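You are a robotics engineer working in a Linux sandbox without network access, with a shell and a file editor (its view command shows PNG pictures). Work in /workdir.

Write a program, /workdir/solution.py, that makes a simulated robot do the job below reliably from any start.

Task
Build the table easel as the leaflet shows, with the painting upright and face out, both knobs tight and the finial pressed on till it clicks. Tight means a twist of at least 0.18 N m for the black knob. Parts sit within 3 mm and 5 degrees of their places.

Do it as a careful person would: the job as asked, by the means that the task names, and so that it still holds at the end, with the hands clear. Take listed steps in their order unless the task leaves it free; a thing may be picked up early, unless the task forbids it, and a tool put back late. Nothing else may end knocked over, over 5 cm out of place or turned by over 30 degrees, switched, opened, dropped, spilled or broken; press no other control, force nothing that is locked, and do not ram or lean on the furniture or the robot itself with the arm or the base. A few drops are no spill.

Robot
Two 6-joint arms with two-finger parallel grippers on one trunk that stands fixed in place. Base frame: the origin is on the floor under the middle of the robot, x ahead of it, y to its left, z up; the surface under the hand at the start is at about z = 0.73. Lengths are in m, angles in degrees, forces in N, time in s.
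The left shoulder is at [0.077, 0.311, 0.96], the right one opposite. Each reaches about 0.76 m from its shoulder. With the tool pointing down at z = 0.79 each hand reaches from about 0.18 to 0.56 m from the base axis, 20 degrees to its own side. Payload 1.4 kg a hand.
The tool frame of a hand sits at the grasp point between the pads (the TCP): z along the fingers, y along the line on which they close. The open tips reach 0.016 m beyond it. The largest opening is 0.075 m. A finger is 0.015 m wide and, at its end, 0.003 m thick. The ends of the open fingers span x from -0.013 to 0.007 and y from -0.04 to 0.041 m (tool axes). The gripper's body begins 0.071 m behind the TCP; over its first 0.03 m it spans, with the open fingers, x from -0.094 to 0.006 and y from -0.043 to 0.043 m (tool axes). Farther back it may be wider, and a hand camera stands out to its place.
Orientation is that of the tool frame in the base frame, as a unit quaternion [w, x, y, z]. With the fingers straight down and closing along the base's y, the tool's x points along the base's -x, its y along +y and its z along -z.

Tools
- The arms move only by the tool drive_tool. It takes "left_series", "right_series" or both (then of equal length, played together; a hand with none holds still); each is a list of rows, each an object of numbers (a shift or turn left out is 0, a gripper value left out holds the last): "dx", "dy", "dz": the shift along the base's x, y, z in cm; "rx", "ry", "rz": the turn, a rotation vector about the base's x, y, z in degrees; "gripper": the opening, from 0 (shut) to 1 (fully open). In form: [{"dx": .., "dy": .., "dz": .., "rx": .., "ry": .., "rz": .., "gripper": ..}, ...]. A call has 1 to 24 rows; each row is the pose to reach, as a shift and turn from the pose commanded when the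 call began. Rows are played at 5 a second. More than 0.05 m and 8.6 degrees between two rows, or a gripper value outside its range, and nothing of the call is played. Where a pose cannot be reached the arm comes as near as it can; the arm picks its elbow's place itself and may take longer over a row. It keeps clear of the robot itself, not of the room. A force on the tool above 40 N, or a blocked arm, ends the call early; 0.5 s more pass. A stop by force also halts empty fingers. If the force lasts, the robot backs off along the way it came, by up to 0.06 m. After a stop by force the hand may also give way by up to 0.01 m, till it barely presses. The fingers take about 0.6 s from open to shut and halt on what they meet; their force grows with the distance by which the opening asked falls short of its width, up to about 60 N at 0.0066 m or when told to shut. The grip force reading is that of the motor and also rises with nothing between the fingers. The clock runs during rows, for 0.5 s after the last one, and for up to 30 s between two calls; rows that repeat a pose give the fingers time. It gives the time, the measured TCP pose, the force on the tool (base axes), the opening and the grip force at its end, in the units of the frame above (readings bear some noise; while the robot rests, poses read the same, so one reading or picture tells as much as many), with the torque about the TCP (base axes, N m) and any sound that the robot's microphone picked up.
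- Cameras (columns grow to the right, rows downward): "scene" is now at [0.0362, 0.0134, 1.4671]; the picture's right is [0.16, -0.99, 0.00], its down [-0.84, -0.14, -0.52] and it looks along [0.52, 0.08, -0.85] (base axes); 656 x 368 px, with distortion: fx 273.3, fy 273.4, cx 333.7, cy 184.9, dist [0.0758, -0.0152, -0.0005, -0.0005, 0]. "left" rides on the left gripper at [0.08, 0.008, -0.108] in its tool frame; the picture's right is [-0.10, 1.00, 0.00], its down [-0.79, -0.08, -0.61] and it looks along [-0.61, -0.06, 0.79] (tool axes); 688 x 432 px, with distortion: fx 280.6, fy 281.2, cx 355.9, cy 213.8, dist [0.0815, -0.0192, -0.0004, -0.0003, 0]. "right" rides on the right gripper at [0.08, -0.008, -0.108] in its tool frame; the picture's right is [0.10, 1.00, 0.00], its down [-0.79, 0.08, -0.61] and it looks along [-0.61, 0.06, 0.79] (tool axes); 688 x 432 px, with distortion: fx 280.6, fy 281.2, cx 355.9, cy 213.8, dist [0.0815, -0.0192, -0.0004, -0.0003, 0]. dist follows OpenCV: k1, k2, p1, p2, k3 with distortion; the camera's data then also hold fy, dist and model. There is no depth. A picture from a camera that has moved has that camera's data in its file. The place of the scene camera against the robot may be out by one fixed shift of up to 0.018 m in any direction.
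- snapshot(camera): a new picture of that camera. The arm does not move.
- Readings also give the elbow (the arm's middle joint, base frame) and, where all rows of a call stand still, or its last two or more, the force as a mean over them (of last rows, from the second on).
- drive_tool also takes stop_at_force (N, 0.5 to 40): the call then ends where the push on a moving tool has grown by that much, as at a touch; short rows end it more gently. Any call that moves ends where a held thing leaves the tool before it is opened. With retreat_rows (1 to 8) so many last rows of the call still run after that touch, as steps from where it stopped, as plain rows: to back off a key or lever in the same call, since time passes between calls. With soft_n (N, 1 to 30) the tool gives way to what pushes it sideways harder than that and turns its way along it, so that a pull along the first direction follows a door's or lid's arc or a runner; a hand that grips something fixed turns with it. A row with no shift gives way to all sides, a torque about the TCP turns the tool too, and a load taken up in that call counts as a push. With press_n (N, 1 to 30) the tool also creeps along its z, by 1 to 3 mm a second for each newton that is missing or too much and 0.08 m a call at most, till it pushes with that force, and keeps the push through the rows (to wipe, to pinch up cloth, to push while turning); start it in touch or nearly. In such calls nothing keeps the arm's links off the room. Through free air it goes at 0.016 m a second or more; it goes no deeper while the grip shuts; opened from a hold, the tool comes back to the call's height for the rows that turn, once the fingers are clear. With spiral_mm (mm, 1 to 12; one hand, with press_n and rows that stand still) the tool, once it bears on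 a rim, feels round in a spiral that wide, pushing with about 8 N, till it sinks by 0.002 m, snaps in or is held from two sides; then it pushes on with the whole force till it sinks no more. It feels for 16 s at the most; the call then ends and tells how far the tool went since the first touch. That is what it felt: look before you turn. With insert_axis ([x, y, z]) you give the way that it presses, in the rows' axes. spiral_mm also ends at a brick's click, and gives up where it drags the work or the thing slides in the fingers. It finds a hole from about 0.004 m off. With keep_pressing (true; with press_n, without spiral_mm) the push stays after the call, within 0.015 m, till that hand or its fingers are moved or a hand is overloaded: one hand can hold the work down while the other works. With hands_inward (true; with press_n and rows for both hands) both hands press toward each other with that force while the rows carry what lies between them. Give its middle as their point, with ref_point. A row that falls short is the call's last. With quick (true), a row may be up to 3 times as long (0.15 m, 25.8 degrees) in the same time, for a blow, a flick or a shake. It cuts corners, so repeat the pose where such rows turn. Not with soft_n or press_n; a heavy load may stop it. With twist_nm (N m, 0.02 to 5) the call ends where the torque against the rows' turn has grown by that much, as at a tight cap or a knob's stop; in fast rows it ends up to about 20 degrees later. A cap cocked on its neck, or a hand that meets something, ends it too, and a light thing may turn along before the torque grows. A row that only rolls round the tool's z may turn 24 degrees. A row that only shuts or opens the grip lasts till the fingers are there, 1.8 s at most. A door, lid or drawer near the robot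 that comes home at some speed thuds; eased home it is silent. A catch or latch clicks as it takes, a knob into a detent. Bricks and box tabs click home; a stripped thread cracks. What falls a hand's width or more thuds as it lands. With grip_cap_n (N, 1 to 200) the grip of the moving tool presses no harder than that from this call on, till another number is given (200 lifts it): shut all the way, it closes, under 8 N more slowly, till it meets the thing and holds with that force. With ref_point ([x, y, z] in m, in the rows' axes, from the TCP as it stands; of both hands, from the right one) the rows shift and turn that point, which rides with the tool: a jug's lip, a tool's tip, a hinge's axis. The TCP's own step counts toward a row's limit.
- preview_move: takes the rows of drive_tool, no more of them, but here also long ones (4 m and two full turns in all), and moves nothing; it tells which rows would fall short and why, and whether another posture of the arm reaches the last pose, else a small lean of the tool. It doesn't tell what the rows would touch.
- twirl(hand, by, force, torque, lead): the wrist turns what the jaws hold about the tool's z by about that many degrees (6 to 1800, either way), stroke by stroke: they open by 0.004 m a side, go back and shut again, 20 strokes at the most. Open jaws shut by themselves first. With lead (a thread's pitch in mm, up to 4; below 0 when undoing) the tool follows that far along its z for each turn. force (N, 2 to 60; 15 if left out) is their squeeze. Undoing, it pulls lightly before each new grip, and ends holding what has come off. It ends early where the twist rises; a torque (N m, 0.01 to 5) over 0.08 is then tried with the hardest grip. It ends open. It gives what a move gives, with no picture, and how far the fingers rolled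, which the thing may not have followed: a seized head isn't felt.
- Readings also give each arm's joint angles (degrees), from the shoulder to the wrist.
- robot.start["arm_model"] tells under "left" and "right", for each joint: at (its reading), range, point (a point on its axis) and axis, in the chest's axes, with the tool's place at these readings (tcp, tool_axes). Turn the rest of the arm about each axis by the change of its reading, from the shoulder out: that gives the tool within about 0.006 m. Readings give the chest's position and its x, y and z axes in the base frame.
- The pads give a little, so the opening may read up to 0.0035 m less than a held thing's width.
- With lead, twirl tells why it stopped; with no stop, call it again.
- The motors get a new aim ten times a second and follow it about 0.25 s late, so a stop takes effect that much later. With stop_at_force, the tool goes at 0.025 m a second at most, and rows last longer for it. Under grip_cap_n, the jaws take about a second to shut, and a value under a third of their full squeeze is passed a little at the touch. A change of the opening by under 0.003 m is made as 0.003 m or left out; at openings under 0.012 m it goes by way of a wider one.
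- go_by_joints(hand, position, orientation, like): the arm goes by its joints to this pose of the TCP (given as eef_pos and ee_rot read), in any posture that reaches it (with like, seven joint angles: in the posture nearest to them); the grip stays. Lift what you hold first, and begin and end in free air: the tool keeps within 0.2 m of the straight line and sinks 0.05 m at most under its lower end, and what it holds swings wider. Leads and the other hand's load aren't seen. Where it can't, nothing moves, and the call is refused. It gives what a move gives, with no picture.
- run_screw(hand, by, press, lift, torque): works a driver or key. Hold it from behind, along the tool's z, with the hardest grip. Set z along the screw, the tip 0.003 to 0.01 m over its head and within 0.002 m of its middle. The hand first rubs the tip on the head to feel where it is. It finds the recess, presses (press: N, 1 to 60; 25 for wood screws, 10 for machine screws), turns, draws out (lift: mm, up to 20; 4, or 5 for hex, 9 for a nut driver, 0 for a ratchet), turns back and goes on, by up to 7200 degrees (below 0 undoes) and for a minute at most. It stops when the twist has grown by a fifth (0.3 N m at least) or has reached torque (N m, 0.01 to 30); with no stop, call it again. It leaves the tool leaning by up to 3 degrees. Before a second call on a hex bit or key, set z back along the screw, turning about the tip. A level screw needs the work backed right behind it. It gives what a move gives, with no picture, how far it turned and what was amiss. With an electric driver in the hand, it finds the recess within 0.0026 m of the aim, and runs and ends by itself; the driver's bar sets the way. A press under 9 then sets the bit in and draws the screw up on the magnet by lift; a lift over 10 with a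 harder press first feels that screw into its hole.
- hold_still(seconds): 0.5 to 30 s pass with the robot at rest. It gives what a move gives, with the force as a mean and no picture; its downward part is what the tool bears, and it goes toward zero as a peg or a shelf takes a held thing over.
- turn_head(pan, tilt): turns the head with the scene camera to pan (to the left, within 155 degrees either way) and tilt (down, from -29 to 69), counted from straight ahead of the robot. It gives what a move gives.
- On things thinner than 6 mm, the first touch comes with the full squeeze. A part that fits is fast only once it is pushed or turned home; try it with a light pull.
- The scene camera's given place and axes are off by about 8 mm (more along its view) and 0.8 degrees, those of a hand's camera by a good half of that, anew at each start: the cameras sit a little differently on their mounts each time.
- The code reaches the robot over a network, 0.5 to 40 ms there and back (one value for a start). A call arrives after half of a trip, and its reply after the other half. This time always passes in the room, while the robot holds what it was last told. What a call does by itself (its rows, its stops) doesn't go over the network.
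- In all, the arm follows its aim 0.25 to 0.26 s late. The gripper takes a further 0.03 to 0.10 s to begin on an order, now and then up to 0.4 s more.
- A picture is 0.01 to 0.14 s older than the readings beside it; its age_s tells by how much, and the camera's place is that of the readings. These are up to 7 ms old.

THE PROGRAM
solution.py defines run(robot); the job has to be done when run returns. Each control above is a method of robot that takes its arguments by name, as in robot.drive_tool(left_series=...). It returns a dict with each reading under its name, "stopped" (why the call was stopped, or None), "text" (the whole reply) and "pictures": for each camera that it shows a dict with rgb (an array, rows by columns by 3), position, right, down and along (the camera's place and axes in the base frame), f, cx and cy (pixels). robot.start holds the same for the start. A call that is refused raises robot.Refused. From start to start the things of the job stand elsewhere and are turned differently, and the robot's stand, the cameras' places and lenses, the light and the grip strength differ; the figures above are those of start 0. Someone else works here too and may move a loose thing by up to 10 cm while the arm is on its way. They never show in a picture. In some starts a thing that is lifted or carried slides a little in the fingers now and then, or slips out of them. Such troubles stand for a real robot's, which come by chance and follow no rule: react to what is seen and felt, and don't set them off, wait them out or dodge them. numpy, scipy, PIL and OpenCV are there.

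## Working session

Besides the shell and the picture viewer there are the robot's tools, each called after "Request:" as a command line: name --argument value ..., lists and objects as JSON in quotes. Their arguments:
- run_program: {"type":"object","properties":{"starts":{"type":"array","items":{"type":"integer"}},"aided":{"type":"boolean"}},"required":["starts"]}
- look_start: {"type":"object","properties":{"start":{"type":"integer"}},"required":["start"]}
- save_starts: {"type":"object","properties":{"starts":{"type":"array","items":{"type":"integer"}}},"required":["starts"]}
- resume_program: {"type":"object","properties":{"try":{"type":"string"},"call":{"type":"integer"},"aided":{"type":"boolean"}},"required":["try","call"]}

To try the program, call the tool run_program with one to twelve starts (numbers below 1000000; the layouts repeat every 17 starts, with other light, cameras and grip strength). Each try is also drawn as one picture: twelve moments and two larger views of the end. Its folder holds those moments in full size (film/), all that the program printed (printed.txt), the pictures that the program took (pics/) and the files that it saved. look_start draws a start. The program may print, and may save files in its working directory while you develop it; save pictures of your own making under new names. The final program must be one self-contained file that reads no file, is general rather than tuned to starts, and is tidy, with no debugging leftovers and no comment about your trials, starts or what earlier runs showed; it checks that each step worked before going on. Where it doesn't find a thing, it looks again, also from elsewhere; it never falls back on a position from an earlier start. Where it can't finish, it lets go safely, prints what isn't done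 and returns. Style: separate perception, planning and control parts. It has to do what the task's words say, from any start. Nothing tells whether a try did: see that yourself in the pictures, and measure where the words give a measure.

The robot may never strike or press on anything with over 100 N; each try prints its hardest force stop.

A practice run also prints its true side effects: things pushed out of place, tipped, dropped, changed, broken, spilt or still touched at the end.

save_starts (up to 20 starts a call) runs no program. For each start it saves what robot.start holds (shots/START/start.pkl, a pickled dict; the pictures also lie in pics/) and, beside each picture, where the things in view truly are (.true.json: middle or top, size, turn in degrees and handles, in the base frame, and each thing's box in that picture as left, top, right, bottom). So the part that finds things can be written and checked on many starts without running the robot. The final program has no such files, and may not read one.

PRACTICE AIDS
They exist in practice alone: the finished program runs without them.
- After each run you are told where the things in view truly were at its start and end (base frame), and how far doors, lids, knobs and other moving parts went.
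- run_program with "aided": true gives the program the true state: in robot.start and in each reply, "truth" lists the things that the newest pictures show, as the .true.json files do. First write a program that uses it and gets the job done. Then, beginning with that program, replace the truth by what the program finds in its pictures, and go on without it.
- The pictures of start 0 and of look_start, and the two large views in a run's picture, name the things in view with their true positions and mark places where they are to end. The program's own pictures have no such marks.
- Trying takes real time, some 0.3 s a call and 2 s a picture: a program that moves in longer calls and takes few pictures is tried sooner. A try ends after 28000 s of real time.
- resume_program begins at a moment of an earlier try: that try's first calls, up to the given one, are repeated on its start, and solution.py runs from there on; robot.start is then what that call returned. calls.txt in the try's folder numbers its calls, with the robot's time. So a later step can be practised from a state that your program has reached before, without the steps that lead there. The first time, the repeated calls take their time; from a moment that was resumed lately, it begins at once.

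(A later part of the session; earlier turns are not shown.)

```bash
cd /workdir/runs; sed -n 1,75p 031_start28/log.txt | cut -c1-230
```

```text
   0.0 STEP base
   2.1   TRUE #1 [0.544, 0.04] -88.0
   5.3   find easel ([0.555, 0.051], -88, 3.58)
   5.3   find board ([0.589, -0.246], 90, 0.74)
   5.3   find tray ([0.579, 0.338], 90, 0.54)
   5.3   overview left 0.201
   8.9   look left #6 1 bad: [] []
   8.9   overview left 0.162
  12.7   look left #8 2 bad: ['tray'] []
  12.7   overview left 0.116
  21.4   look left #11 1 bad: [] []
  21.4   overview left 0.125
  30.1   look left #14 2 bad: [] []
  30.1   overview left 0.107
  39.5   look left #17 3 bad: ['tray'] []
  46.5   overview right 0.112
  50.4   look right #21 1 bad: [] []
  50.4   overview right 0.062
  54.0   look right #23 1 bad: [] []
  54.0   overview right 0.073
  58.8   look right #25 2 bad: [] []
  58.8   overview right 0.049
  62.7   look right #27 1 bad: ['tray'] []
  62.7   overview right 0.040
  69.4   look right #30 1 bad: [] []
  72.3   find upright 588,249 0.75/6; upright 588,195 0.75/6; mast 578,306 0.73/6; ledge 647,439 0.75/6; upright 588,305 0.73/6; mast 576,251 0.68/6; rail 644,432 0.71/6; rail 583,368 0.70/5; upright 605,306 0.68/6; mast 625,307 0
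  72.3   find painting 593,-362 0.65/5; painting 367,-738 0.56/2; holder 691,-192 0.63/5; peg 493,-211 0.65/6; painting 636,-362 0.51/5; peg 671,-193 0.62/5; peg 690,-213 0.55/5; peg 694,-192 0.55/4; finial 668,-199 0.54/6; collar
  72.3   find peg 493,-161 0.63/4; collar 570,-295 0.67/4; knob 555,-410 0.61/3; finial 646,-321 0.55/3; peg 649,-321 0.53/3; knob 516,559 0.53/5; knob 435,562 0.51/5;
  72.3   find knob 555,-410 0.61/3; finial 647,-322 0.55/3; knob 524,581 0.55/4; knob 515,560 0.52/5; knob 435,562 0.51/5;
  72.3   overview left 0.084
  97.0   look left #34 9 bad: [] []
  97.0   overview left 0.074
  99.3   look left #36 7 bad: [] []
  99.3   overview left 0.055
 108.2   look left #39 4 bad: [] []
 114.5   overview right 0.079
 119.2   look right #43 6 bad: [] []
 119.2   overview right 0.054
 124.7   look right #45 4 bad: [] []
 124.7   overview right 0.038
 127.6   find finial 645,-321 0.60/8; knob 555,-410 0.61/6; knob 515,559 0.52/5; knob 435,562 0.51/5;
 127.6   find
 127.6 CHECKPOINT 46 surveyed
 127.6   site [0.38 0.  ] 156 39.2
 127.6     base 3.1 left table
 127.6     mast 0.6 left goal
 127.6     left upright 4.0 left other hand
 127.6     right upright 4.4 left other hand
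 127.6     left peg 3.3 left goal
 127.6     right peg 3.5 left goal
 127.6     ledge 21.0 left shove
 127.6     painting 0.9 right goal
 127.6     holder 5.0 right other hand
 127.6     rail 0.7 left goal
 127.6     left collar 2.6 right goal
 127.6     right collar 2.6 right goal
 127.6     left knob 3.2 right goal
 127.6     right knob 3.3 right goal
 127.6     finial 9.0 right table
 127.6   site [0.34 0.06] 168 39.4
 127.6     base 3.1 left table
 127.6     mast 0.7 left goal
 127.6     left upright 4.0 left other hand
 127.6     right upright 4.1 left other hand
 127.6     left peg 2.9 left goal
 127.6     right peg 3.2 left goal
 127.6     ledge 11.5 left other hand
 127.6     painting 0.9 right goal
 127.6     holder 5.0 right other hand
 127.6     rail 0.7 left goal
 127.6     left collar 2.6 right goal
 127.6     right collar 2.6 right goal
 127.6     left knob 3.2 right goal
 127.6     right knob 3.5 right goal
 127.6     finial 8.3 right table
```

```bash
cd /workdir/dev; cat src/f2_view.py; cat lk.py
```

```text
# ======================================================================
# Perception, part 4: matching the belief to a picture
# ======================================================================

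@dataclass(eq=False)
class Fit:
    """A match of some nodes to a picture, not yet taken into the covariance."""
    values: list
    change: np.ndarray
    slope: np.ndarray
    information: np.ndarray
    surprise: float
    edge_share: dict
    colour_share: dict
    amount: dict

    def holds(self, node, strict=False):
        """Whether the picture shows the node there. Clear edges make up for colours lost in glare."""
        amount, merit = (9, 0.6) if strict else (5, 0.52)
        glares = self.amount[node] > 12 and self.edge_share[node] > 0.78
        return self.amount[node] >= amount and self.merit(node) > merit and (glares or self.colour_share[node] > 0.35)

    def merit(self, node):
        return 0.65 * self.edge_share[node] + 0.35 * self.colour_share[node]

    @property
    def worth(self):
        return sum(math.sqrt(amount) * (self.merit(node) - 0.3) for node, amount in self.amount.items()) - 0.02 * self.surprise


class View:
    """A picture together with the camera that took it."""

    def __init__(self, world, picture, camera):
        self.world, self.picture, self.camera = world, picture, camera
        self.random = np.random.default_rng(0)
        self.aim()

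    def aim(self, shake=spread(0.1, 0.02)):
        self.world.put(self.world.lens, self.camera.pose, shake, self.camera)

    @property
    def pose(self):
        return self.world.lens.pose

    def scene(self):
        """The nodes, and their (shape, pose in the camera's axes) pairs."""
        back = inverse(self.pose)
        items = [(thing, thing.shape, thing.pose) for thing in self.world.things if thing.known]
        for hand in self.world.hands.values():
            items += [(hand, shape, T) for shape, T in arm_shapes(hand.frames, hand.opening)
                      if shape is not CAMERA_SHAPE or hand.camera is not self.camera]
        return [node for node, _, _ in items], [(shape, back @ T) for _, shape, T in items]

    def render(self, nodes, spacing=4.0):
        """The visible edge and skin samples of the nodes, with `owner` counting in `nodes`."""
        owners, placed = self.scene()
        wanted = [i for i, node in enumerate(owners) if node in nodes and placed[i][0].trust.any()]
        wanted = [i for i in wanted if isinstance(owners[i], Thing) or placed[i][0] in FINGER_SHAPES.values()]
        edges = visible_edges(self.picture, placed, wanted, self.pose[2, :3], spacing)
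        skin = visible_skin(self.picture, placed, wanted, edges)
        to_node = np.array([inverse(node.pose) @ self.pose for node in nodes])
        for samples in (edges, skin):
            samples.owner = np.array([nodes.index(owners[i]) for i in samples.owner], int)
            samples.local = transform_each(to_node[samples.owner], samples.point)
        return edges, skin

    def follow(self, samples, nodes):
        """Moves the samples' pixels to the present belief; gives their change per step of their node (n x 2 x 6)."""
        back = inverse(self.pose)
        T = np.array([back @ node.pose for node in nodes])[samples.owner]
        samples.point = transform_each(T, samples.local)
        samples.pixel = self.picture.project(samples.point)
        by_shift = self.picture.pixel_slopes(samples.point) @ T[:, :3, :3]
        return np.concatenate([by_shift, np.cross(samples.local[:, None], by_shift)], 2)

    def slopes(self, nodes):
        return np.array([self.world.slope(node, self.world.lens) for node in nodes])

    @staticmethod
    def edge_weights(edges):
        """Many samples on one edge tell little more than a few."""
        _, which, count = np.unique(edges.line, return_inverse=True, return_counts=True)
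        return edges.trust / np.sqrt(1 + count[which] / 5)

    def edge_noise(self, edges):
        """The variance of a found edge, in pixels, from the picture and from the model."""
        return 0.3 ** 2 + (0.3 * MM * self.picture.focal[0] / edges.point[:, 2]) ** 2

    def promise(self, nodes):
        """The covariance that a good match of the nodes would leave."""
        edges, _ = self.render(nodes)
        if len(edges) < 5:
            return self.world.cov
        rows = np.einsum("ni,nij->nj", edges.normal, self.follow(edges, nodes))
        weight = (edges.owner == np.arange(len(nodes))[:, None]) * self.edge_weights(edges)
        weight = 0.6 * weight ** 2 / self.edge_noise(edges) * (weight.sum(1, keepdims=True) > 6.5)
        information = block_diag(*((rows.T * weight[:, None]) @ rows))
        return self.narrowed(self.slopes(nodes).reshape(len(information), -1), information)

    def narrowed(self, slope, information):
        shared = self.world.cov @ slope.T
        gain = np.linalg.solve(np.eye(len(slope)) + information @ slope @ shared, information)
        covariance = self.world.cov - shared @ gain @ shared.T
        return (covariance + covariance.T) / 2

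    def guesses(self, nodes, edges, skin, count=3):
        """Changes of the state, within its doubt, that bring the nodes onto their likeness in the picture."""
        weight = np.r_[self.edge_weights(edges), np.zeros(len(skin))]
        for k in range(len(nodes)):
            mine = np.flatnonzero(skin.owner == k)
            weight[len(edges) + mine] = 0.6 * weight[:len(edges)][edges.owner == k].sum() / max(len(mine), 8)
        layer = np.r_[direction_of(edges.normal), DIRECTIONS + skin.colour]
        samples = Samples(**{key: np.concatenate([getattr(edges, key), getattr(skin, key)]) for key in ("local", "owner")})
        use = self.random.permutation(len(samples))[:320]
        samples, layer, weight = samples.pick(use), layer[use], (weight[use] / weight[use].sum()).astype(np.float32)
        variances, axes = np.linalg.eigh(self.world.cov)
        root = axes * np.sqrt(np.maximum(variances, 0))
        moves = self.follow(samples, nodes) @ (self.slopes(nodes) @ root)[samples.owner]
        _, sizes, modes = np.linalg.svd((moves * np.sqrt(weight)[:, None, None]).reshape(-1, len(root)), full_matrices=False)
        sizes = sizes[:max(1, min(7, np.sum(sizes > 0.6)))]
        if sizes[0] < 0.8:
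            return [np.zeros(len(root))]
        modes = modes[:len(sizes)].T
        moves = (moves @ modes).reshape(-1, len(sizes)).T.astype(np.float32)
        slacks = [s for s in (8, 4, 2, 1) if s == 1 or np.prod(np.maximum(2.5 * sizes / s, 1)) > 25]
        best, width = np.zeros((1, len(sizes))), np.full(len(sizes), 1.3)
        for slack in [slacks[0]] + slacks + [1, 0]:
            tries = np.r_[best, best[self.random.integers(len(best), size=1500)] + width * self.random.normal(size=(1500, len(sizes)))]
            pixels = samples.pixel.astype(np.float32) + (tries.astype(np.float32) @ moves).reshape(len(tries), -1, 2)
            score = self.picture.evidence_at(self.picture.index_of(pixels), layer, slack) @ weight - 0.003 * np.sum(tries ** 2, 1)
            best = tries[distinct(tries * sizes, score, max(slack, 1) * 0.8, 14 if slack > 1 else 6)]
            width = np.minimum(max(slack, 1) * 0.6 / sizes, 0.8)
        apart = distinct(best * sizes, -np.arange(len(best)), 2.5, count)
        return list(best[apart] @ (root @ modes).T)

    def settle(self, nodes, change, scales):
        """Starts from a change of the state and draws the nodes' edges onto those of the picture."""
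        world, before = self.world, self.world.values()
        world.correct(change)
        edges, skin = self.render(nodes)
        weight = self.edge_weights(edges) ** 2
        member = (edges.owner == np.arange(len(nodes))[:, None]).astype(float)
        for scale in scales:
            rows = np.einsum("ni,nij->nj", edges.normal, self.follow(edges, nodes))
            miss, quality = nearest_edges(self.picture, edges, scale)
            w = member * weight * quality / self.edge_noise(edges) / (1 + (miss / (0.7 * scale)) ** 2) ** 2 / max(1, scale / 1.5) ** 2
            information = block_diag(*((rows.T * w[:, None]) @ rows))
            slope = self.slopes(nodes).reshape(6 * len(nodes), -1)
            shared = world.cov @ slope.T
            pull = np.linalg.solve(np.eye(len(slope)) + information @ slope @ shared,
                                   ((w * miss) @ rows).ravel() + information @ slope @ change)
            world.correct(shared @ pull - change)
            change = shared @ pull
        self.follow(edges, nodes)
        self.follow(skin, nodes)
        miss, quality = nearest_edges(self.picture, edges, 1.0)
        weight = member * self.edge_weights(edges)
        close = quality * np.exp(-0.5 * miss ** 2 / (0.8 ** 2 + (0.4 * MM * self.picture.focal[0] / edges.point[:, 2]) ** 2))
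        coloured = self.picture.colour_agreement(skin)
        fit = Fit(world.values(), change, slope, information, float(pull @ slope @ change),
                  dict(zip(nodes, weight @ close / (weight.sum(1) + 1e-9))),
                  {node: (coloured[skin.owner == k].sum() + 0.6) / (np.sum(skin.owner == k) + 1) for k, node in enumerate(nodes)},
                  dict(zip(nodes, weight.sum(1))))
        world.restore(before)
        return fit

    def best_fit(self, nodes):
        edges, skin = self.render(nodes)
        if len(edges) < 5:
            return None
        scales = (3, 2, 1.5, 1) if len(nodes) > 1 else (2, 1.5, 1, 1)
        return max((self.settle(nodes, guess, scales) for guess in self.guesses(nodes, edges, skin)), key=lambda fit: fit.worth)

    def accept(self, fit):
        self.world.restore(fit.values)
        self.world.cov = self.narrowed(fit.slope, fit.information)

    def own_blur(self, thing):
        """By how many pixels the thing's own doubt, apart from the camera's, may move it."""
        own = np.sqrt(np.diag(self.world.cov[thing.slot, thing.slot]))
        distance = np.linalg.norm(thing.middle - self.pose[:3, 3])
        return (own[:3].max() + own[3:].max() * thing.shape.radius / 2) * self.picture.focal[0] / distance

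    def block_own_hand(self):
        """Keeps the camera's own fingers from passing for anything else."""
        owners, placed = self.scene()
        own = [pair for node, pair in zip(owners, placed) if node is self.camera.parent]
        self.picture.block(own[:3])

    def match_fingers(self):
        fit = self.best_fit([self.camera.parent])
        if fit and fit.edge_share[self.camera.parent] > 0.5:
            self.accept(fit)

    def amounts(self, things):
        """How much of each thing is in view."""
        edges = self.render(things)[0] if things else None
        return dict(zip(things, np.bincount(edges.owner, self.edge_weights(edges), len(things)))) if things else {}

    def match(self, things, strict=False):
        """Updates the belief from these things. Gives the merit of each one in view: 0 if it is not as believed."""
        amount = self.amounts(things)
        things = sorted((thing for thing in things if amount[thing] >= 5), key=amount.get, reverse=True)
        found = dict.fromkeys(things, 0.0)
        fit = self.best_fit(things) if len(things) > 1 else None
        sure = [thing for thing in things if fit and fit.holds(thing, strict)]
        sure = [thing for thing in sure if self.own_blur(thing) < 2.5] or sure[:1]
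        if sure:
            self.accept(fit if sure == things else self.settle(sure, fit.change, (1.5, 1)))
            found.update({thing: fit.merit(thing) for thing in sure})
        for thing in things:
            if not found[thing]:
                fit = self.best_fit([thing])
                if fit and fit.holds(thing, strict):
                    found[thing] = fit.merit(thing)
                    self.accept(fit)
                elif not fit or fit.amount[thing] < 5:
                    del found[thing]
        return found

    def match_loosely(self, things, loose, to_beat=0.0):
        """Matches things once more, with more doubt about some nodes. That doubt only stays if it helps."""
        values, covariance = self.world.values(), self.world.cov.copy()
        for node in loose:
            self.world.loosen(node, node.surprises)
        found = {thing: merit for thing, merit in self.match(things, strict=True).items() if merit > to_beat}
        if not found:
            self.world.restore(values)
            self.world.cov = covariance
        return found

    def merits_at(self, thing, motions, covariance):
        """How well the picture shows a thing after each of some motions in its own axes, give or take a covariance."""
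        world, merits = self.world, []
        values, before = world.values(), world.cov
        for motion in motions:
            world.cov = before.copy()
            world.relabel(thing, motion)
            world.loosen(thing, covariance)
            fit = self.best_fit([thing])
            merits.append(fit.merit(thing) if fit and fit.amount[thing] >= 9 else 0.0)
            world.restore(values)
        world.cov = before
        return np.array(merits)

    def landscape_merits(self, painting, motions):
        """How well the painting's visible face fits each of some motions: the field is far less blue than the sky, the back is plain."""
        skin = self.render([painting])[1]
        skin = skin.pick(np.abs(skin.local[:, 1]) > 7.5 * MM)
        _, green, blue = np.log(self.picture.rgb.reshape(-1, 3)[self.picture.index_of(skin.pixel)] + 8.0).T
        low, high = ((green - blue)[side * (skin.local[:, 2] - 55 * MM) > 20 * MM] for side in (-1, 1))
        if min(len(low), len(high)) < 5:
            return np.zeros(len(motions))
        shown = np.clip((np.median(low) - np.median(high)) / 0.6, -1, 1)
        expected = (motions[:, 1, 1] * skin.local[0, 1] < 0) * motions[:, 2, 2]
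        return 1 - np.abs(shown - expected) + 0.01 * motions[:, 2, 2]

    def turn_right_way_round(self, thing):
        """Tells whether the picture shows a thing another way round than believed, and if so mends the belief."""
        ways, size = thing.kind.ways_round, np.ptp(thing.shape.skin, axis=0)
        turns = np.minimum(7 * MM / np.maximum(np.roll(size, 1), np.roll(size, 2)) / DEG, 8)
        doubt = spread_at(np.eye(4), shift(*thing.shape.heart), spread(1.5, 1) if thing.holder else spread(2, turns))
        merits = self.landscape_merits(thing, ways) if thing.kind.name == "painting" else self.merits_at(thing, ways, doubt)
        note("  ways", thing.kind.name, merits.round(2)) if len(ways) > 1 and merits.any() else None  # DEV
        thing.way_round_known = merits[0] > max(0.7, merits[1:].max(initial=0) + 0.06)
        if merits.max() < max(0.75, merits[0] + 0.06):
            return False
        self.world.relabel(thing, ways[merits.argmax()])
        self.world.loosen(thing, doubt)
        self.match([thing])
        return True

    def check(self, things):
        """Like match, but allows for a thing that was nudged and for a camera that is not quite where it is believed."""
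        self.block_own_hand()
        found = self.match([thing for thing in things if thing.known])
        amount = self.amounts([thing for thing in found if thing.holder is not self.camera.parent])
        missed = sorted((thing for thing in amount if not found[thing]), key=amount.get, reverse=True)
        if 2 * sum(amount[thing] for thing in missed) > sum(amount.values()):
            found.update(self.match_loosely(missed, [self.camera.parent or self.camera, missed[0].root]))
        for thing in sorted(found, key=lambda thing: -thing.shape.radius):
            if not found[thing]:
                found.update(self.match([thing]))
            if found[thing] < (0.8 if thing.holder else 0.6):
                found.update(self.match_loosely([thing], [thing], found[thing] + 0.05))
        return found


def distinct(points, score, gap, count, among=None):
    """The indices of the best points that lie at least `gap` apart."""
    order, chosen = np.argsort(-score)[:among or 60 * count], []
    while len(order) and len(chosen) < count:
        chosen.append(order[0])
        order = order[np.linalg.norm(points[order] - points[order[0]], axis=1) > gap]
    return chosen


from tools import *
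import sys
def looks(run):
    tr=pickle.load(open(f'/workdir/runs/{run}/trace.pkl','rb'));return {t[4]:t for t in tr if t[0]=='look'}
def files(run):
    fs=[f for f in sorted(glob.glob(f'/workdir/runs/{run}/pics/*.png'),key=lambda f:int(f.split('/')[-1].split('_')[0])) if not f.split('/')[-1].startswith('000')]
    ns=[int(l.split()[0]) for l in open(f'/workdir/runs/{run}/calls.txt') if 'snapshot' in l]
    return dict(zip(ns[::-1],fs[::-1]))
def load_picture(f):
    d=json.load(open(f[:-4]+'.json'));d['rgb']=cv2.imread(f)[:,:,::-1].copy();return Picture(d)
def view_of(run,L,n):
    t=L[n];w=load(World(),t[2]);h=w.hands[t[1]];f=files(run)[n];assert t[1] in f
    return View(w,load_picture(f),h.camera),[w.things[i] for i in t[3]]
if __name__=='__main__':
    run=sys.argv[1];L=looks(run);ims=[];ns=list(map(int,sys.argv[2:]))
    for n in ns:
        v,wanted=view_of(run,L,n);w=v.world
        near=[t for t in w.things if t.known and np.linalg.norm(t.middle-v.pose[:3,3])<0.4+t.shape.radius]
        f=v.match(near);ims.append(draw(v,near,marks=f))
    sheet(ims,'/tmp/lk.png',2,1.0,ns)
```

```bash
cd /workdir/runs; awk '/route base/{f=1} f' 031_start28/log.txt | sed -n 1,62p | cut -c1-175 | sed 's/ base \[.*//'
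```

```text
 127.6  route base 3.1 left table [-17.   6.  39.] [ 0.5  -0.15 -0.85] [-0.   -0.98  0.17] [0.339, 0.076, 0.73]
 162.7   look left #48 3 bad: [] [('base', 0.92, '[0.5 -1.8 -0.8|-0.5 -0.2 -0.1]')]
 164.7   look left #50 2 bad: [] [('base', 0.89, '[0.0 -0.8 -0.4|-0.0 0.1 -0.0]')]
 168.2   reach [-2.1 0.6 0.2|-0.2 -0.2 -0.3]
 171.8   reach [-0.8 1.9 1.4|-0.5 0.1 -0.3]
 172.8   grip 0.0418 0.042 51.9
 175.1   look left #57 2 bad: [] [('base', 0.9, '[-0.1 0.0 -0.5|0.3 0.1 0.1]')]
 175.1  route base 1.7 left table [-17.   6.  37.] [ 0.5  -0.15 -0.85] [-0.   -0.98  0.18] [0.309, -0.014, 0.73]
 178.9   TRUE #58 [0.301, -0.011] -128.0
 178.9   look left #59 2 bad: [] [('base', 0.88, '[0.0 -0.0 0.0|0.0 -0.0 -0.0]')]
 182.9   TRUE #61 [0.301, -0.013] -128.0
 182.9   put down [-0.0 0.0 0.4|0.1 0.1 0.0]
 186.2   look left #64 2 bad: [] [('base', 0.89, '[-0.3 0.8 0.4|-0.3 -0.0 -0.0]')]
 186.2  route base 0.1 right goal [ 5.  5. 36.] [ 0.   -0.17 -0.98] [-0.   -0.98  0.17] [0.34, 0.06, 0.73]
 194.4   look right #67 1 bad: [] [('base', 0.91, '[-0.4 -0.2 -1.2|0.0 -0.1 -0.0]')]
 196.2   look right #69 1 bad: [] [('base', 0.89, '[0.2 0.3 -0.1|0.1 0.1 0.0]')]
 199.9   reach [-0.5 -0.0 0.6|-0.0 -0.3 0.2]
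 200.8   grip 0.0418 0.042 52.4
 202.9   look right #74 1 bad: [] [('base', 0.83, '[-0.4 -0.2 -0.1|-0.0 -0.0 0.1]')]
 202.9  route base 0.0 right goal [ 5.  5. 36.] [-0.01 -0.17 -0.98] [-0.   -0.98  0.17] [0.34, 0.06, 0.73]
 207.0   TRUE #75 [0.33, 0.059] 168.0
 207.0   look right #76 9 bad: [] [('base', 0.9, '[-0.0 -0.1 -0.1|-0.0 0.0 0.0]')]
 209.2   TRUE #77 [0.329, 0.061] 168.0
 211.1   put down [0.2 0.2 0.4|0.4 -0.4 0.0]
 214.4   look right #81 7 bad: [] [('base', 0.94, '[0.4 -0.7 -0.1|-0.1 -0.1 0.1]')]
 214.4 CHECKPOINT 81 base
 214.4 STEP mast
 214.4   head #82 25.0 [0.88]
 214.4  route mast 0.8 left goal [ -0.   5. 110.] [ 0.   -0.92 -0.38] [-1.  0. -0.] [0.338, 0.058, 0.746]
 222.7   look left #85 6 bad: [] [('mast', 0.91, '[1.4 -0.3 0.7|-0.3 -0.1 0.3]')]
 222.7   ways mast [0.91 0.88]
 224.8   look left #87 6 bad: [] [('mast', 0.84, '[0.9 0.2 -0.1|-0.0 -0.2 0.1]')]
 224.8   ways mast [0.84 0.8 ]
 228.7   reach [0.4 -0.8 -0.1|0.2 0.0 0.1]
 229.7   grip 0.0252 0.026000000000000002 52.4
 231.8   look left #92 6 bad: [] [('mast', 0.85, '[0.5 0.6 0.0|0.2 -0.3 0.0]')]
 231.8   ways mast [0.85 0.84]
 231.8  route mast 0.3 left goal [ -0.   5. 111.] [-0.   -0.93 -0.38] [-1.  0.  0.] [0.338, 0.058, 0.746]
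 231.8 CHECKPOINT 92 holding mast
 241.0   move to 44.0: height 44.2 off [[-1.1, -0.9, 0.0]] rot [-0.4  0.3 -0.1] sd 1.79 F [0.4, -1.4, 2.7]
 241.0   look left #96 4 bad: [] [('mast', 0.89, '[0.0 0.0 -0.1|0.1 -0.0 0.0]'), ('base', 0.9, '[-0.5 1.0 1.0|-0.0 -0.1 0.1]')]
 241.0   ways mast [0.9  0.88]
 241.0   seen height 42.9 off [[-0.5, -1.7, 0.0]] rot [-0.3  0.3 -0.2] sd 0.71 F [0.4, -1.4, 2.7]
 241.0   outlook 0.71 -> 0.43
 245.4   look right #98 5 bad: [] [('mast', 0.85, '[0.6 -0.6 1.2|0.0 -0.1 0.0]'), ('base', 0.89, '[0.8 -0.1 0.1|0.1 -0.0 0.0]')]
 245.4   ways mast [0.92 0.91]
 245.4   seen height 43.8 off [[-0.7, -2.0, -0.0]] rot [-0.3  0.3 -0.1] sd 0.47 F [-0.7, -1.5, 3.3]
 245.4   outlook 0.47 -> 0.34
 250.5   look right #100 6 bad: [] [('mast', 0.84, '[0.5 0.0 0.3|-0.1 -0.1 0.1]'), ('base', 0.92, '[0.6 0.2 -0.5|-0.0 -0.1 0.1]')]
 250.5   ways mast [0.88 0.89]
 250.5   seen height 44.6 off [[-0.8, -2.3, 0.0]] rot [-0.4  0.3 -0. ] sd 0.32 F [0.2, -1.5, 2.7]
 252.5   move to 38.0: height 38.2 off [[-1.5, -0.1, -0.0]] rot [ 0.   0.1 -0.1] sd 0.48 F [0.2, -0.5, 3.4]
 254.4   move to 25.0: height 24.6 off [[-0.1, 0.3, 0.0]] rot [ 0.   0.2 -0.1] sd 0.67 F [1.1, -1.1, 3.1]
 254.4   look left #103 4 bad: [] [('mast', 0.89, '[-0.0 0.2 0.2|0.1 0.0 0.0]'), ('base', 0.9, '[-0.3 -0.0 0.3|-0.0 -0.0 0.1]')]
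 254.4   ways mast [0.89 0.87]
 254.4   look right #104 5 bad: [] [('mast', 0.86, '[-0.1 -0.2 -0.1|-0.1 0.0 0.2]'), ('base', 0.92, '[-0.0 -0.1 -0.1|-0.0 -0.0 0.0]')]
 254.4   ways mast [0.9 0.9]
 254.4   seen height 24.5 off [[0.0, 0.4, -0.0]] rot [0.1 0.2 0.1] sd 0.58 F [1.1, -1.1, 3.1]
 257.0   move to -2.0: height 12.8 off [[0.3, 4.1, 0.0]] rot [ 2.9 -0.3  0.1] sd 0.79 F [-0.7, 1.8, 9.9]
 257.0   look left #106 5 bad: [] [('mast', 0.84, '[-0.1 -0.5 0.0|-0.3 0.1 -0.0]'), ('base', 0.92, '[0.7 0.1 -0.5|-0.1 -0.2 -0.1]')]
 257.0   ways mast [0.86 0.85]
 257.0   look right #107 6 bad: ['tray'] [('mast', 0.83, '[0.6 -2.4 -0.2|-1.1 -0.2 0.1]'), ('base', 0.91, '[0.1 -0.1 -0.1|-0.0 -0.0 0.0]')]
```

```bash
cd /workdir/runs; awk '$1>257 && $1<480' 031_start28/log.txt | grep -v "ways\|  look" | sed -n 1,70p | cut -c1-135 | sed 's/ base \[.*//'; ls 031_start28; ls 031_start28/pics | wc -l
```

```text
 262.6   worked 3 height 12.6 off [[-1.9, -1.5, -0.0]] rot [ 0.3 -0.1  0.5] sd 0.83 F [-2.1, -0.5, 8.0]
 264.7   move to 12.6: height 13.0 off [[-0.4, 0.3, -0.0]] rot [ 0.3 -0.   0.1] sd 0.85 F [5.6, 0.7, -2.5]
 264.7   seen height 12.7 off [[0.2, 0.1, -0.0]] rot [-0.2 -0.2  0.4] sd 0.68 F [5.6, 0.7, -2.5]
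 270.2   worked 5 height 12.5 off [[-0.2, 0.0, -0.0]] rot [ 0.2 -0.1  0.1] sd 0.86 F [-2.2, 1.6, 9.0]
 271.8   move to 12.5: height 13.0 off [[-0.1, 0.4, -0.0]] rot [ 0.4 -0.1  0.1] sd 0.83 F [-0.1, -0.6, -2.4]
 271.8   seen height 13.0 off [[0.0, 0.3, -0.0]] rot [ 0.2 -0.1  0.5] sd 0.71 F [-0.1, -0.6, -2.4]
 277.3   worked 5 height 12.3 off [[0.0, -0.2, 0.0]] rot [ 0.5 -0.6  0.2] sd 0.88 F [-4.1, -0.5, 9.9]
 278.8   move to 12.3: height 12.9 off [[-0.3, 0.2, -0.0]] rot [ 0.2 -0.   0.1] sd 0.90 F [6.9, 1.9, -5.0]
 278.8   seen height 13.0 off [[-0.1, 0.0, -0.0]] rot [-0.1 -0.1  0.3] sd 0.74 F [6.9, 1.9, -5.0]
 284.3   worked 8 height 11.3 off [[0.5, -0.9, 0.0]] rot [-0.  -0.4  0.2] sd 0.92 F [-5.5, -1.2, 11.7]
 285.8   move to 11.3: height 13.3 off [[-0.6, 0.5, -0.0]] rot [ 0.6 -0.2  0.3] sd 0.90 F [-0.9, 2.0, 1.6]
 285.8   seen height 13.0 off [[0.0, 0.2, -0.0]] rot [ 0.5 -0.2  0.4] sd 0.78 F [-0.9, 2.0, 1.6]
 291.4   worked 8 height 10.7 off [[1.0, -1.2, 0.0]] rot [-0.2 -0.5  0.2] sd 0.87 F [-4.0, -0.7, 12.0]
 293.7   move to 10.7: height 13.1 off [[-0.1, 0.4, 0.0]] rot [ 0.6 -0.1  0.2] sd 0.88 F [-7.8, 0.6, 3.7]
 293.7   seen height 12.8 off [[0.1, 0.4, -0.0]] rot [ 0.3 -0.2  0.4] sd 0.82 F [-7.8, 0.6, 3.7]
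 299.3   worked 12 height 9.4 off [[1.6, -0.4, 0.0]] rot [-0.3 -0.6  0.1] sd 0.94 F [-1.2, -0.5, 15.3]
 301.6   move to 9.4: height 11.9 off [[0.6, 1.2, -0.0]] rot [ 0.5 -0.3  0.1] sd 0.97 F [-1.7, 0.4, 4.1]
 301.6   seen height 12.5 off [[0.1, 0.3, 0.0]] rot [-0.  -0.1  0.3] sd 0.85 F [-1.7, 0.4, 4.1]
 307.1   worked 12 height 10.0 off [[1.4, -0.4, 0.0]] rot [-0.  -1.   0.1] sd 0.99 F [-3.4, -1.0, 15.7]
 308.9   move to 10.0: height 12.5 off [[0.3, 0.8, -0.0]] rot [ 0.8 -0.4  0.3] sd 1.01 F [5.2, 0.1, -2.7]
 308.9   seen height 12.6 off [[0.3, 0.2, -0.0]] rot [ 0.4 -0.2  0.3] sd 0.88 F [5.2, 0.1, -2.7]
 314.4   worked 16 height 9.0 off [[1.7, -0.1, 0.0]] rot [-0.1 -0.5  0. ] sd 1.00 F [-2.8, -0.9, 19.3]
 316.9   move to 9.0: height 12.6 off [[0.1, 2.0, -0.0]] rot [ 0.9 -0.2 -0. ] sd 1.01 F [-5.9, -0.4, 1.2]
 316.9   seen height 12.3 off [[0.2, 0.4, -0.0]] rot [ 0.3 -0.3  0.1] sd 0.91 F [-5.9, -0.4, 1.2]
 322.6   worked 16 height 9.0 off [[2.1, -1.1, 0.0]] rot [-0.2 -0.8  0.1] sd 0.96 F [-4.9, -2.5, 19.8]
 325.1   move to 9.0: height 12.4 off [[0.5, 0.7, 0.0]] rot [ 0.7 -0.4  0. ] sd 0.98 F [-4.1, 1.2, 4.4]
 325.1   seen height 12.5 off [[0.1, 0.1, 0.0]] rot [ 0.4 -0.2  0.1] sd 0.93 F [-4.1, 1.2, 4.4]
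 330.7   TRUE #144 [0.33, 0.063] 167.0
 330.7   worked 0 height 12.4 off [[0.0, -0.1, -0.0]] rot [ 0.3 -0.5  0.3] sd 0.96 F [-2.5, 1.1, 3.3]
 332.2   move to 12.4: height 12.5 off [[-0.0, 0.2, 0.0]] rot [-0.1 -0.1 -0. ] sd 1.00 F [2.6, -0.1, -4.9]
 335.5   placed [0.1 -0.2 12.5|-0.8 -0.7 0.2] [-1.41  1.36 12.55]
 335.5 SETBACK the mast does not go home
 335.5 STEP mast
 335.5   head #150 36.0 [0.9]
 349.8   reach [0.0 -0.9 0.1|-0.2 0.3 0.0]
 350.7   grip 0.0252 0.026000000000000002 51.6
 352.5   move to -2.0: height 12.1 off [[-0.1, 2.3, -0.0]] rot [ 1.6 -0.5  0.4] sd 3.29 F [0.2, 1.5, 9.9]
 352.5   seen height 12.1 off [[-0.0, -0.3, -0.0]] rot [ 0.2 -0.6  0.8] sd 0.82 F [0.2, 1.5, 9.9]
 358.1   worked 3 height 12.2 off [[-0.2, -1.1, -0.0]] rot [ 0.  -0.3  0.2] sd 0.90 F [-1.3, -2.0, 4.7]
 359.6   move to 12.2: height 12.3 off [[-0.0, -0.2, -0.0]] rot [ 0.  -0.1  0.1] sd 0.94 F [8.4, -1.1, 0.3]
 359.6   seen height 12.2 off [[-0.1, -0.2, 0.0]] rot [-0.1 -0.1  0.3] sd 0.81 F [8.4, -1.1, 0.3]
 365.2   worked 5 height 11.5 off [[0.6, -1.4, 0.0]] rot [ 0.4 -0.7  0.5] sd 0.92 F [4.5, -2.1, 7.8]
 366.8   move to 11.5: height 12.2 off [[-0.1, -0.0, -0.0]] rot [ 0.4 -0.3  0.2] sd 0.95 F [5.2, 0.1, -0.5]
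 366.8   seen height 12.1 off [[0.0, 0.1, 0.0]] rot [ 0.3 -0.3  0.4] sd 0.84 F [5.2, 0.1, -0.5]
 372.4   worked 5 height 11.7 off [[1.0, -0.6, -0.0]] rot [ 0.2 -0.5  0.2] sd 0.90 F [0.9, -1.7, 7.2]
 373.9   move to 11.7: height 12.2 off [[0.2, 0.3, 0.0]] rot [ 0.3 -0.3  0.2] sd 0.92 F [1.3, 2.0, -0.8]
 373.9   seen height 12.2 off [[0.0, 0.1, 0.0]] rot [ 0.3 -0.2  0.4] sd 1.09 F [1.3, 2.0, -0.8]
 373.9   outlook 1.09 -> 0.85
 378.7   seen height 12.2 off [[0.0, 0.2, 0.0]] rot [ 0.3 -0.2  0.1] sd 0.75 F [0.9, 1.4, -0.7]
 383.9   worked 8 height 11.0 off [[0.7, -1.2, 0.0]] rot [-0.  -0.6  0.1] sd 0.88 F [3.5, -2.0, 10.9]
 385.4   move to 11.0: height 12.0 off [[-0.1, 0.3, 0.0]] rot [ 0.3 -0.1  0.1] sd 0.95 F [7.8, -0.5, -1.5]
 385.4   seen height 12.0 off [[0.2, 0.1, 0.0]] rot [ 0.2 -0.1  0. ] sd 0.82 F [7.8, -0.5, -1.5]
 390.9   worked 8 height 10.5 off [[0.3, -1.9, -0.0]] rot [-0.3 -0.3  0.2] sd 0.89 F [0.2, -2.5, 9.9]
 393.0   move to 10.5: height 12.3 off [[0.0, 0.6, 0.0]] rot [ 0.4 -0.2  0. ] sd 0.91 F [3.2, 0.9, 2.8]
 393.0   seen height 12.3 off [[0.0, 0.2, -0.0]] rot [ 0.3 -0.2 -0.1] sd 1.03 F [3.2, 0.9, 2.8]
 393.0   outlook 1.03 -> 0.57
 398.6   seen height 11.9 off [[-0.1, 0.2, 0.0]] rot [ 0.3 -0.1 -0.1] sd 0.50 F [2.8, 0.4, 3.0]
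 403.8   worked 12 height 9.6 off [[1.2, -2.5, -0.0]] rot [-0.2 -0.7  0.2] sd 0.61 F [2.5, -2.7, 14.1]
 406.1   move to 9.6: height 11.5 off [[0.0, 0.4, 0.0]] rot [ 0.4 -0.4  0.1] sd 0.69 F [7.3, -0.3, 1.3]
 406.1   seen height 12.0 off [[0.2, -0.0, -0.0]] rot [ 0.3 -0.5  0.2] sd 0.90 F [7.3, -0.3, 1.3]
 411.6   worked 12 height 10.0 off [[1.0, -2.5, 0.0]] rot [-0.2 -0.7  0.3] sd 0.96 F [1.3, -3.0, 13.9]
 414.0   move to 10.0: height 12.1 off [[0.1, 0.6, -0.0]] rot [ 0.6 -0.2  0.1] sd 1.03 F [3.9, 0.5, -0.1]
 414.0   seen height 12.1 off [[0.1, 0.1, -0.0]] rot [ 0.4 -0.1  0.1] sd 0.95 F [3.9, 0.5, -0.1]
 419.4   worked 16 height 9.0 off [[2.6, -2.6, 0.0]] rot [-0.3 -0.8  0.1] sd 1.03 F [2.5, -4.4, 17.0]
 421.8   move to 9.0: height 11.5 off [[0.1, 1.3, 0.0]] rot [ 0.7 -0.2  0. ] sd 1.08 F [3.0, 1.1, 2.8]
 421.8   seen height 12.0 off [[0.2, 0.1, -0.0]] rot [-0.  -0.2 -0. ] sd 0.98 F [3.0, 1.1, 2.8]
 427.2   worked 16 height 9.3 off [[2.5, -2.2, -0.0]] rot [-0.  -0.7  0.2] sd 1.04 F [2.0, -3.1, 18.1]
 429.5   move to 9.3: height 12.0 off [[0.4, 1.6, -0.0]] rot [ 0.8 -0.2  0.1] sd 1.09 F [-3.4, 2.9, 2.0]
 429.5   seen height 12.1 off [[0.1, 0.2, 0.0]] rot [ 0.1 -0.2  0. ] sd 0.94 F [-3.4, 2.9, 2.0]
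 435.0   worked 0 height 11.9 off [[-0.1, -0.0, -0.0]] rot [ 0.2 -0.2  0.1] sd 0.98 F [0.7, -1.8, 2.4]
calls.txt
cp0046.pkl
cp0081.pkl
cp0092.pkl
cp0529.pkl
cp0547.pkl
cp0570.pkl
cp0598.pkl
cp0612.pkl
cp0637.pkl
cp0649.pkl
cp0675.pkl
cp0711.pkl
cp0728.pkl
cp0740.pkl
cp0761.pkl
cp0787.pkl
cp0944.pkl
cp1001.pkl
cp1057.pkl
cp1113.pkl
cp1169.pkl
cp1225.pkl
cp1281.pkl
cp1338.pkl
film
film.png
log.txt
pics
printed.txt
solution.py
trace.pkl
1070
```

```bash
cd /workdir/dev; python lk.py 031_start28 104 106 107 100
```

```text
(no output)
```

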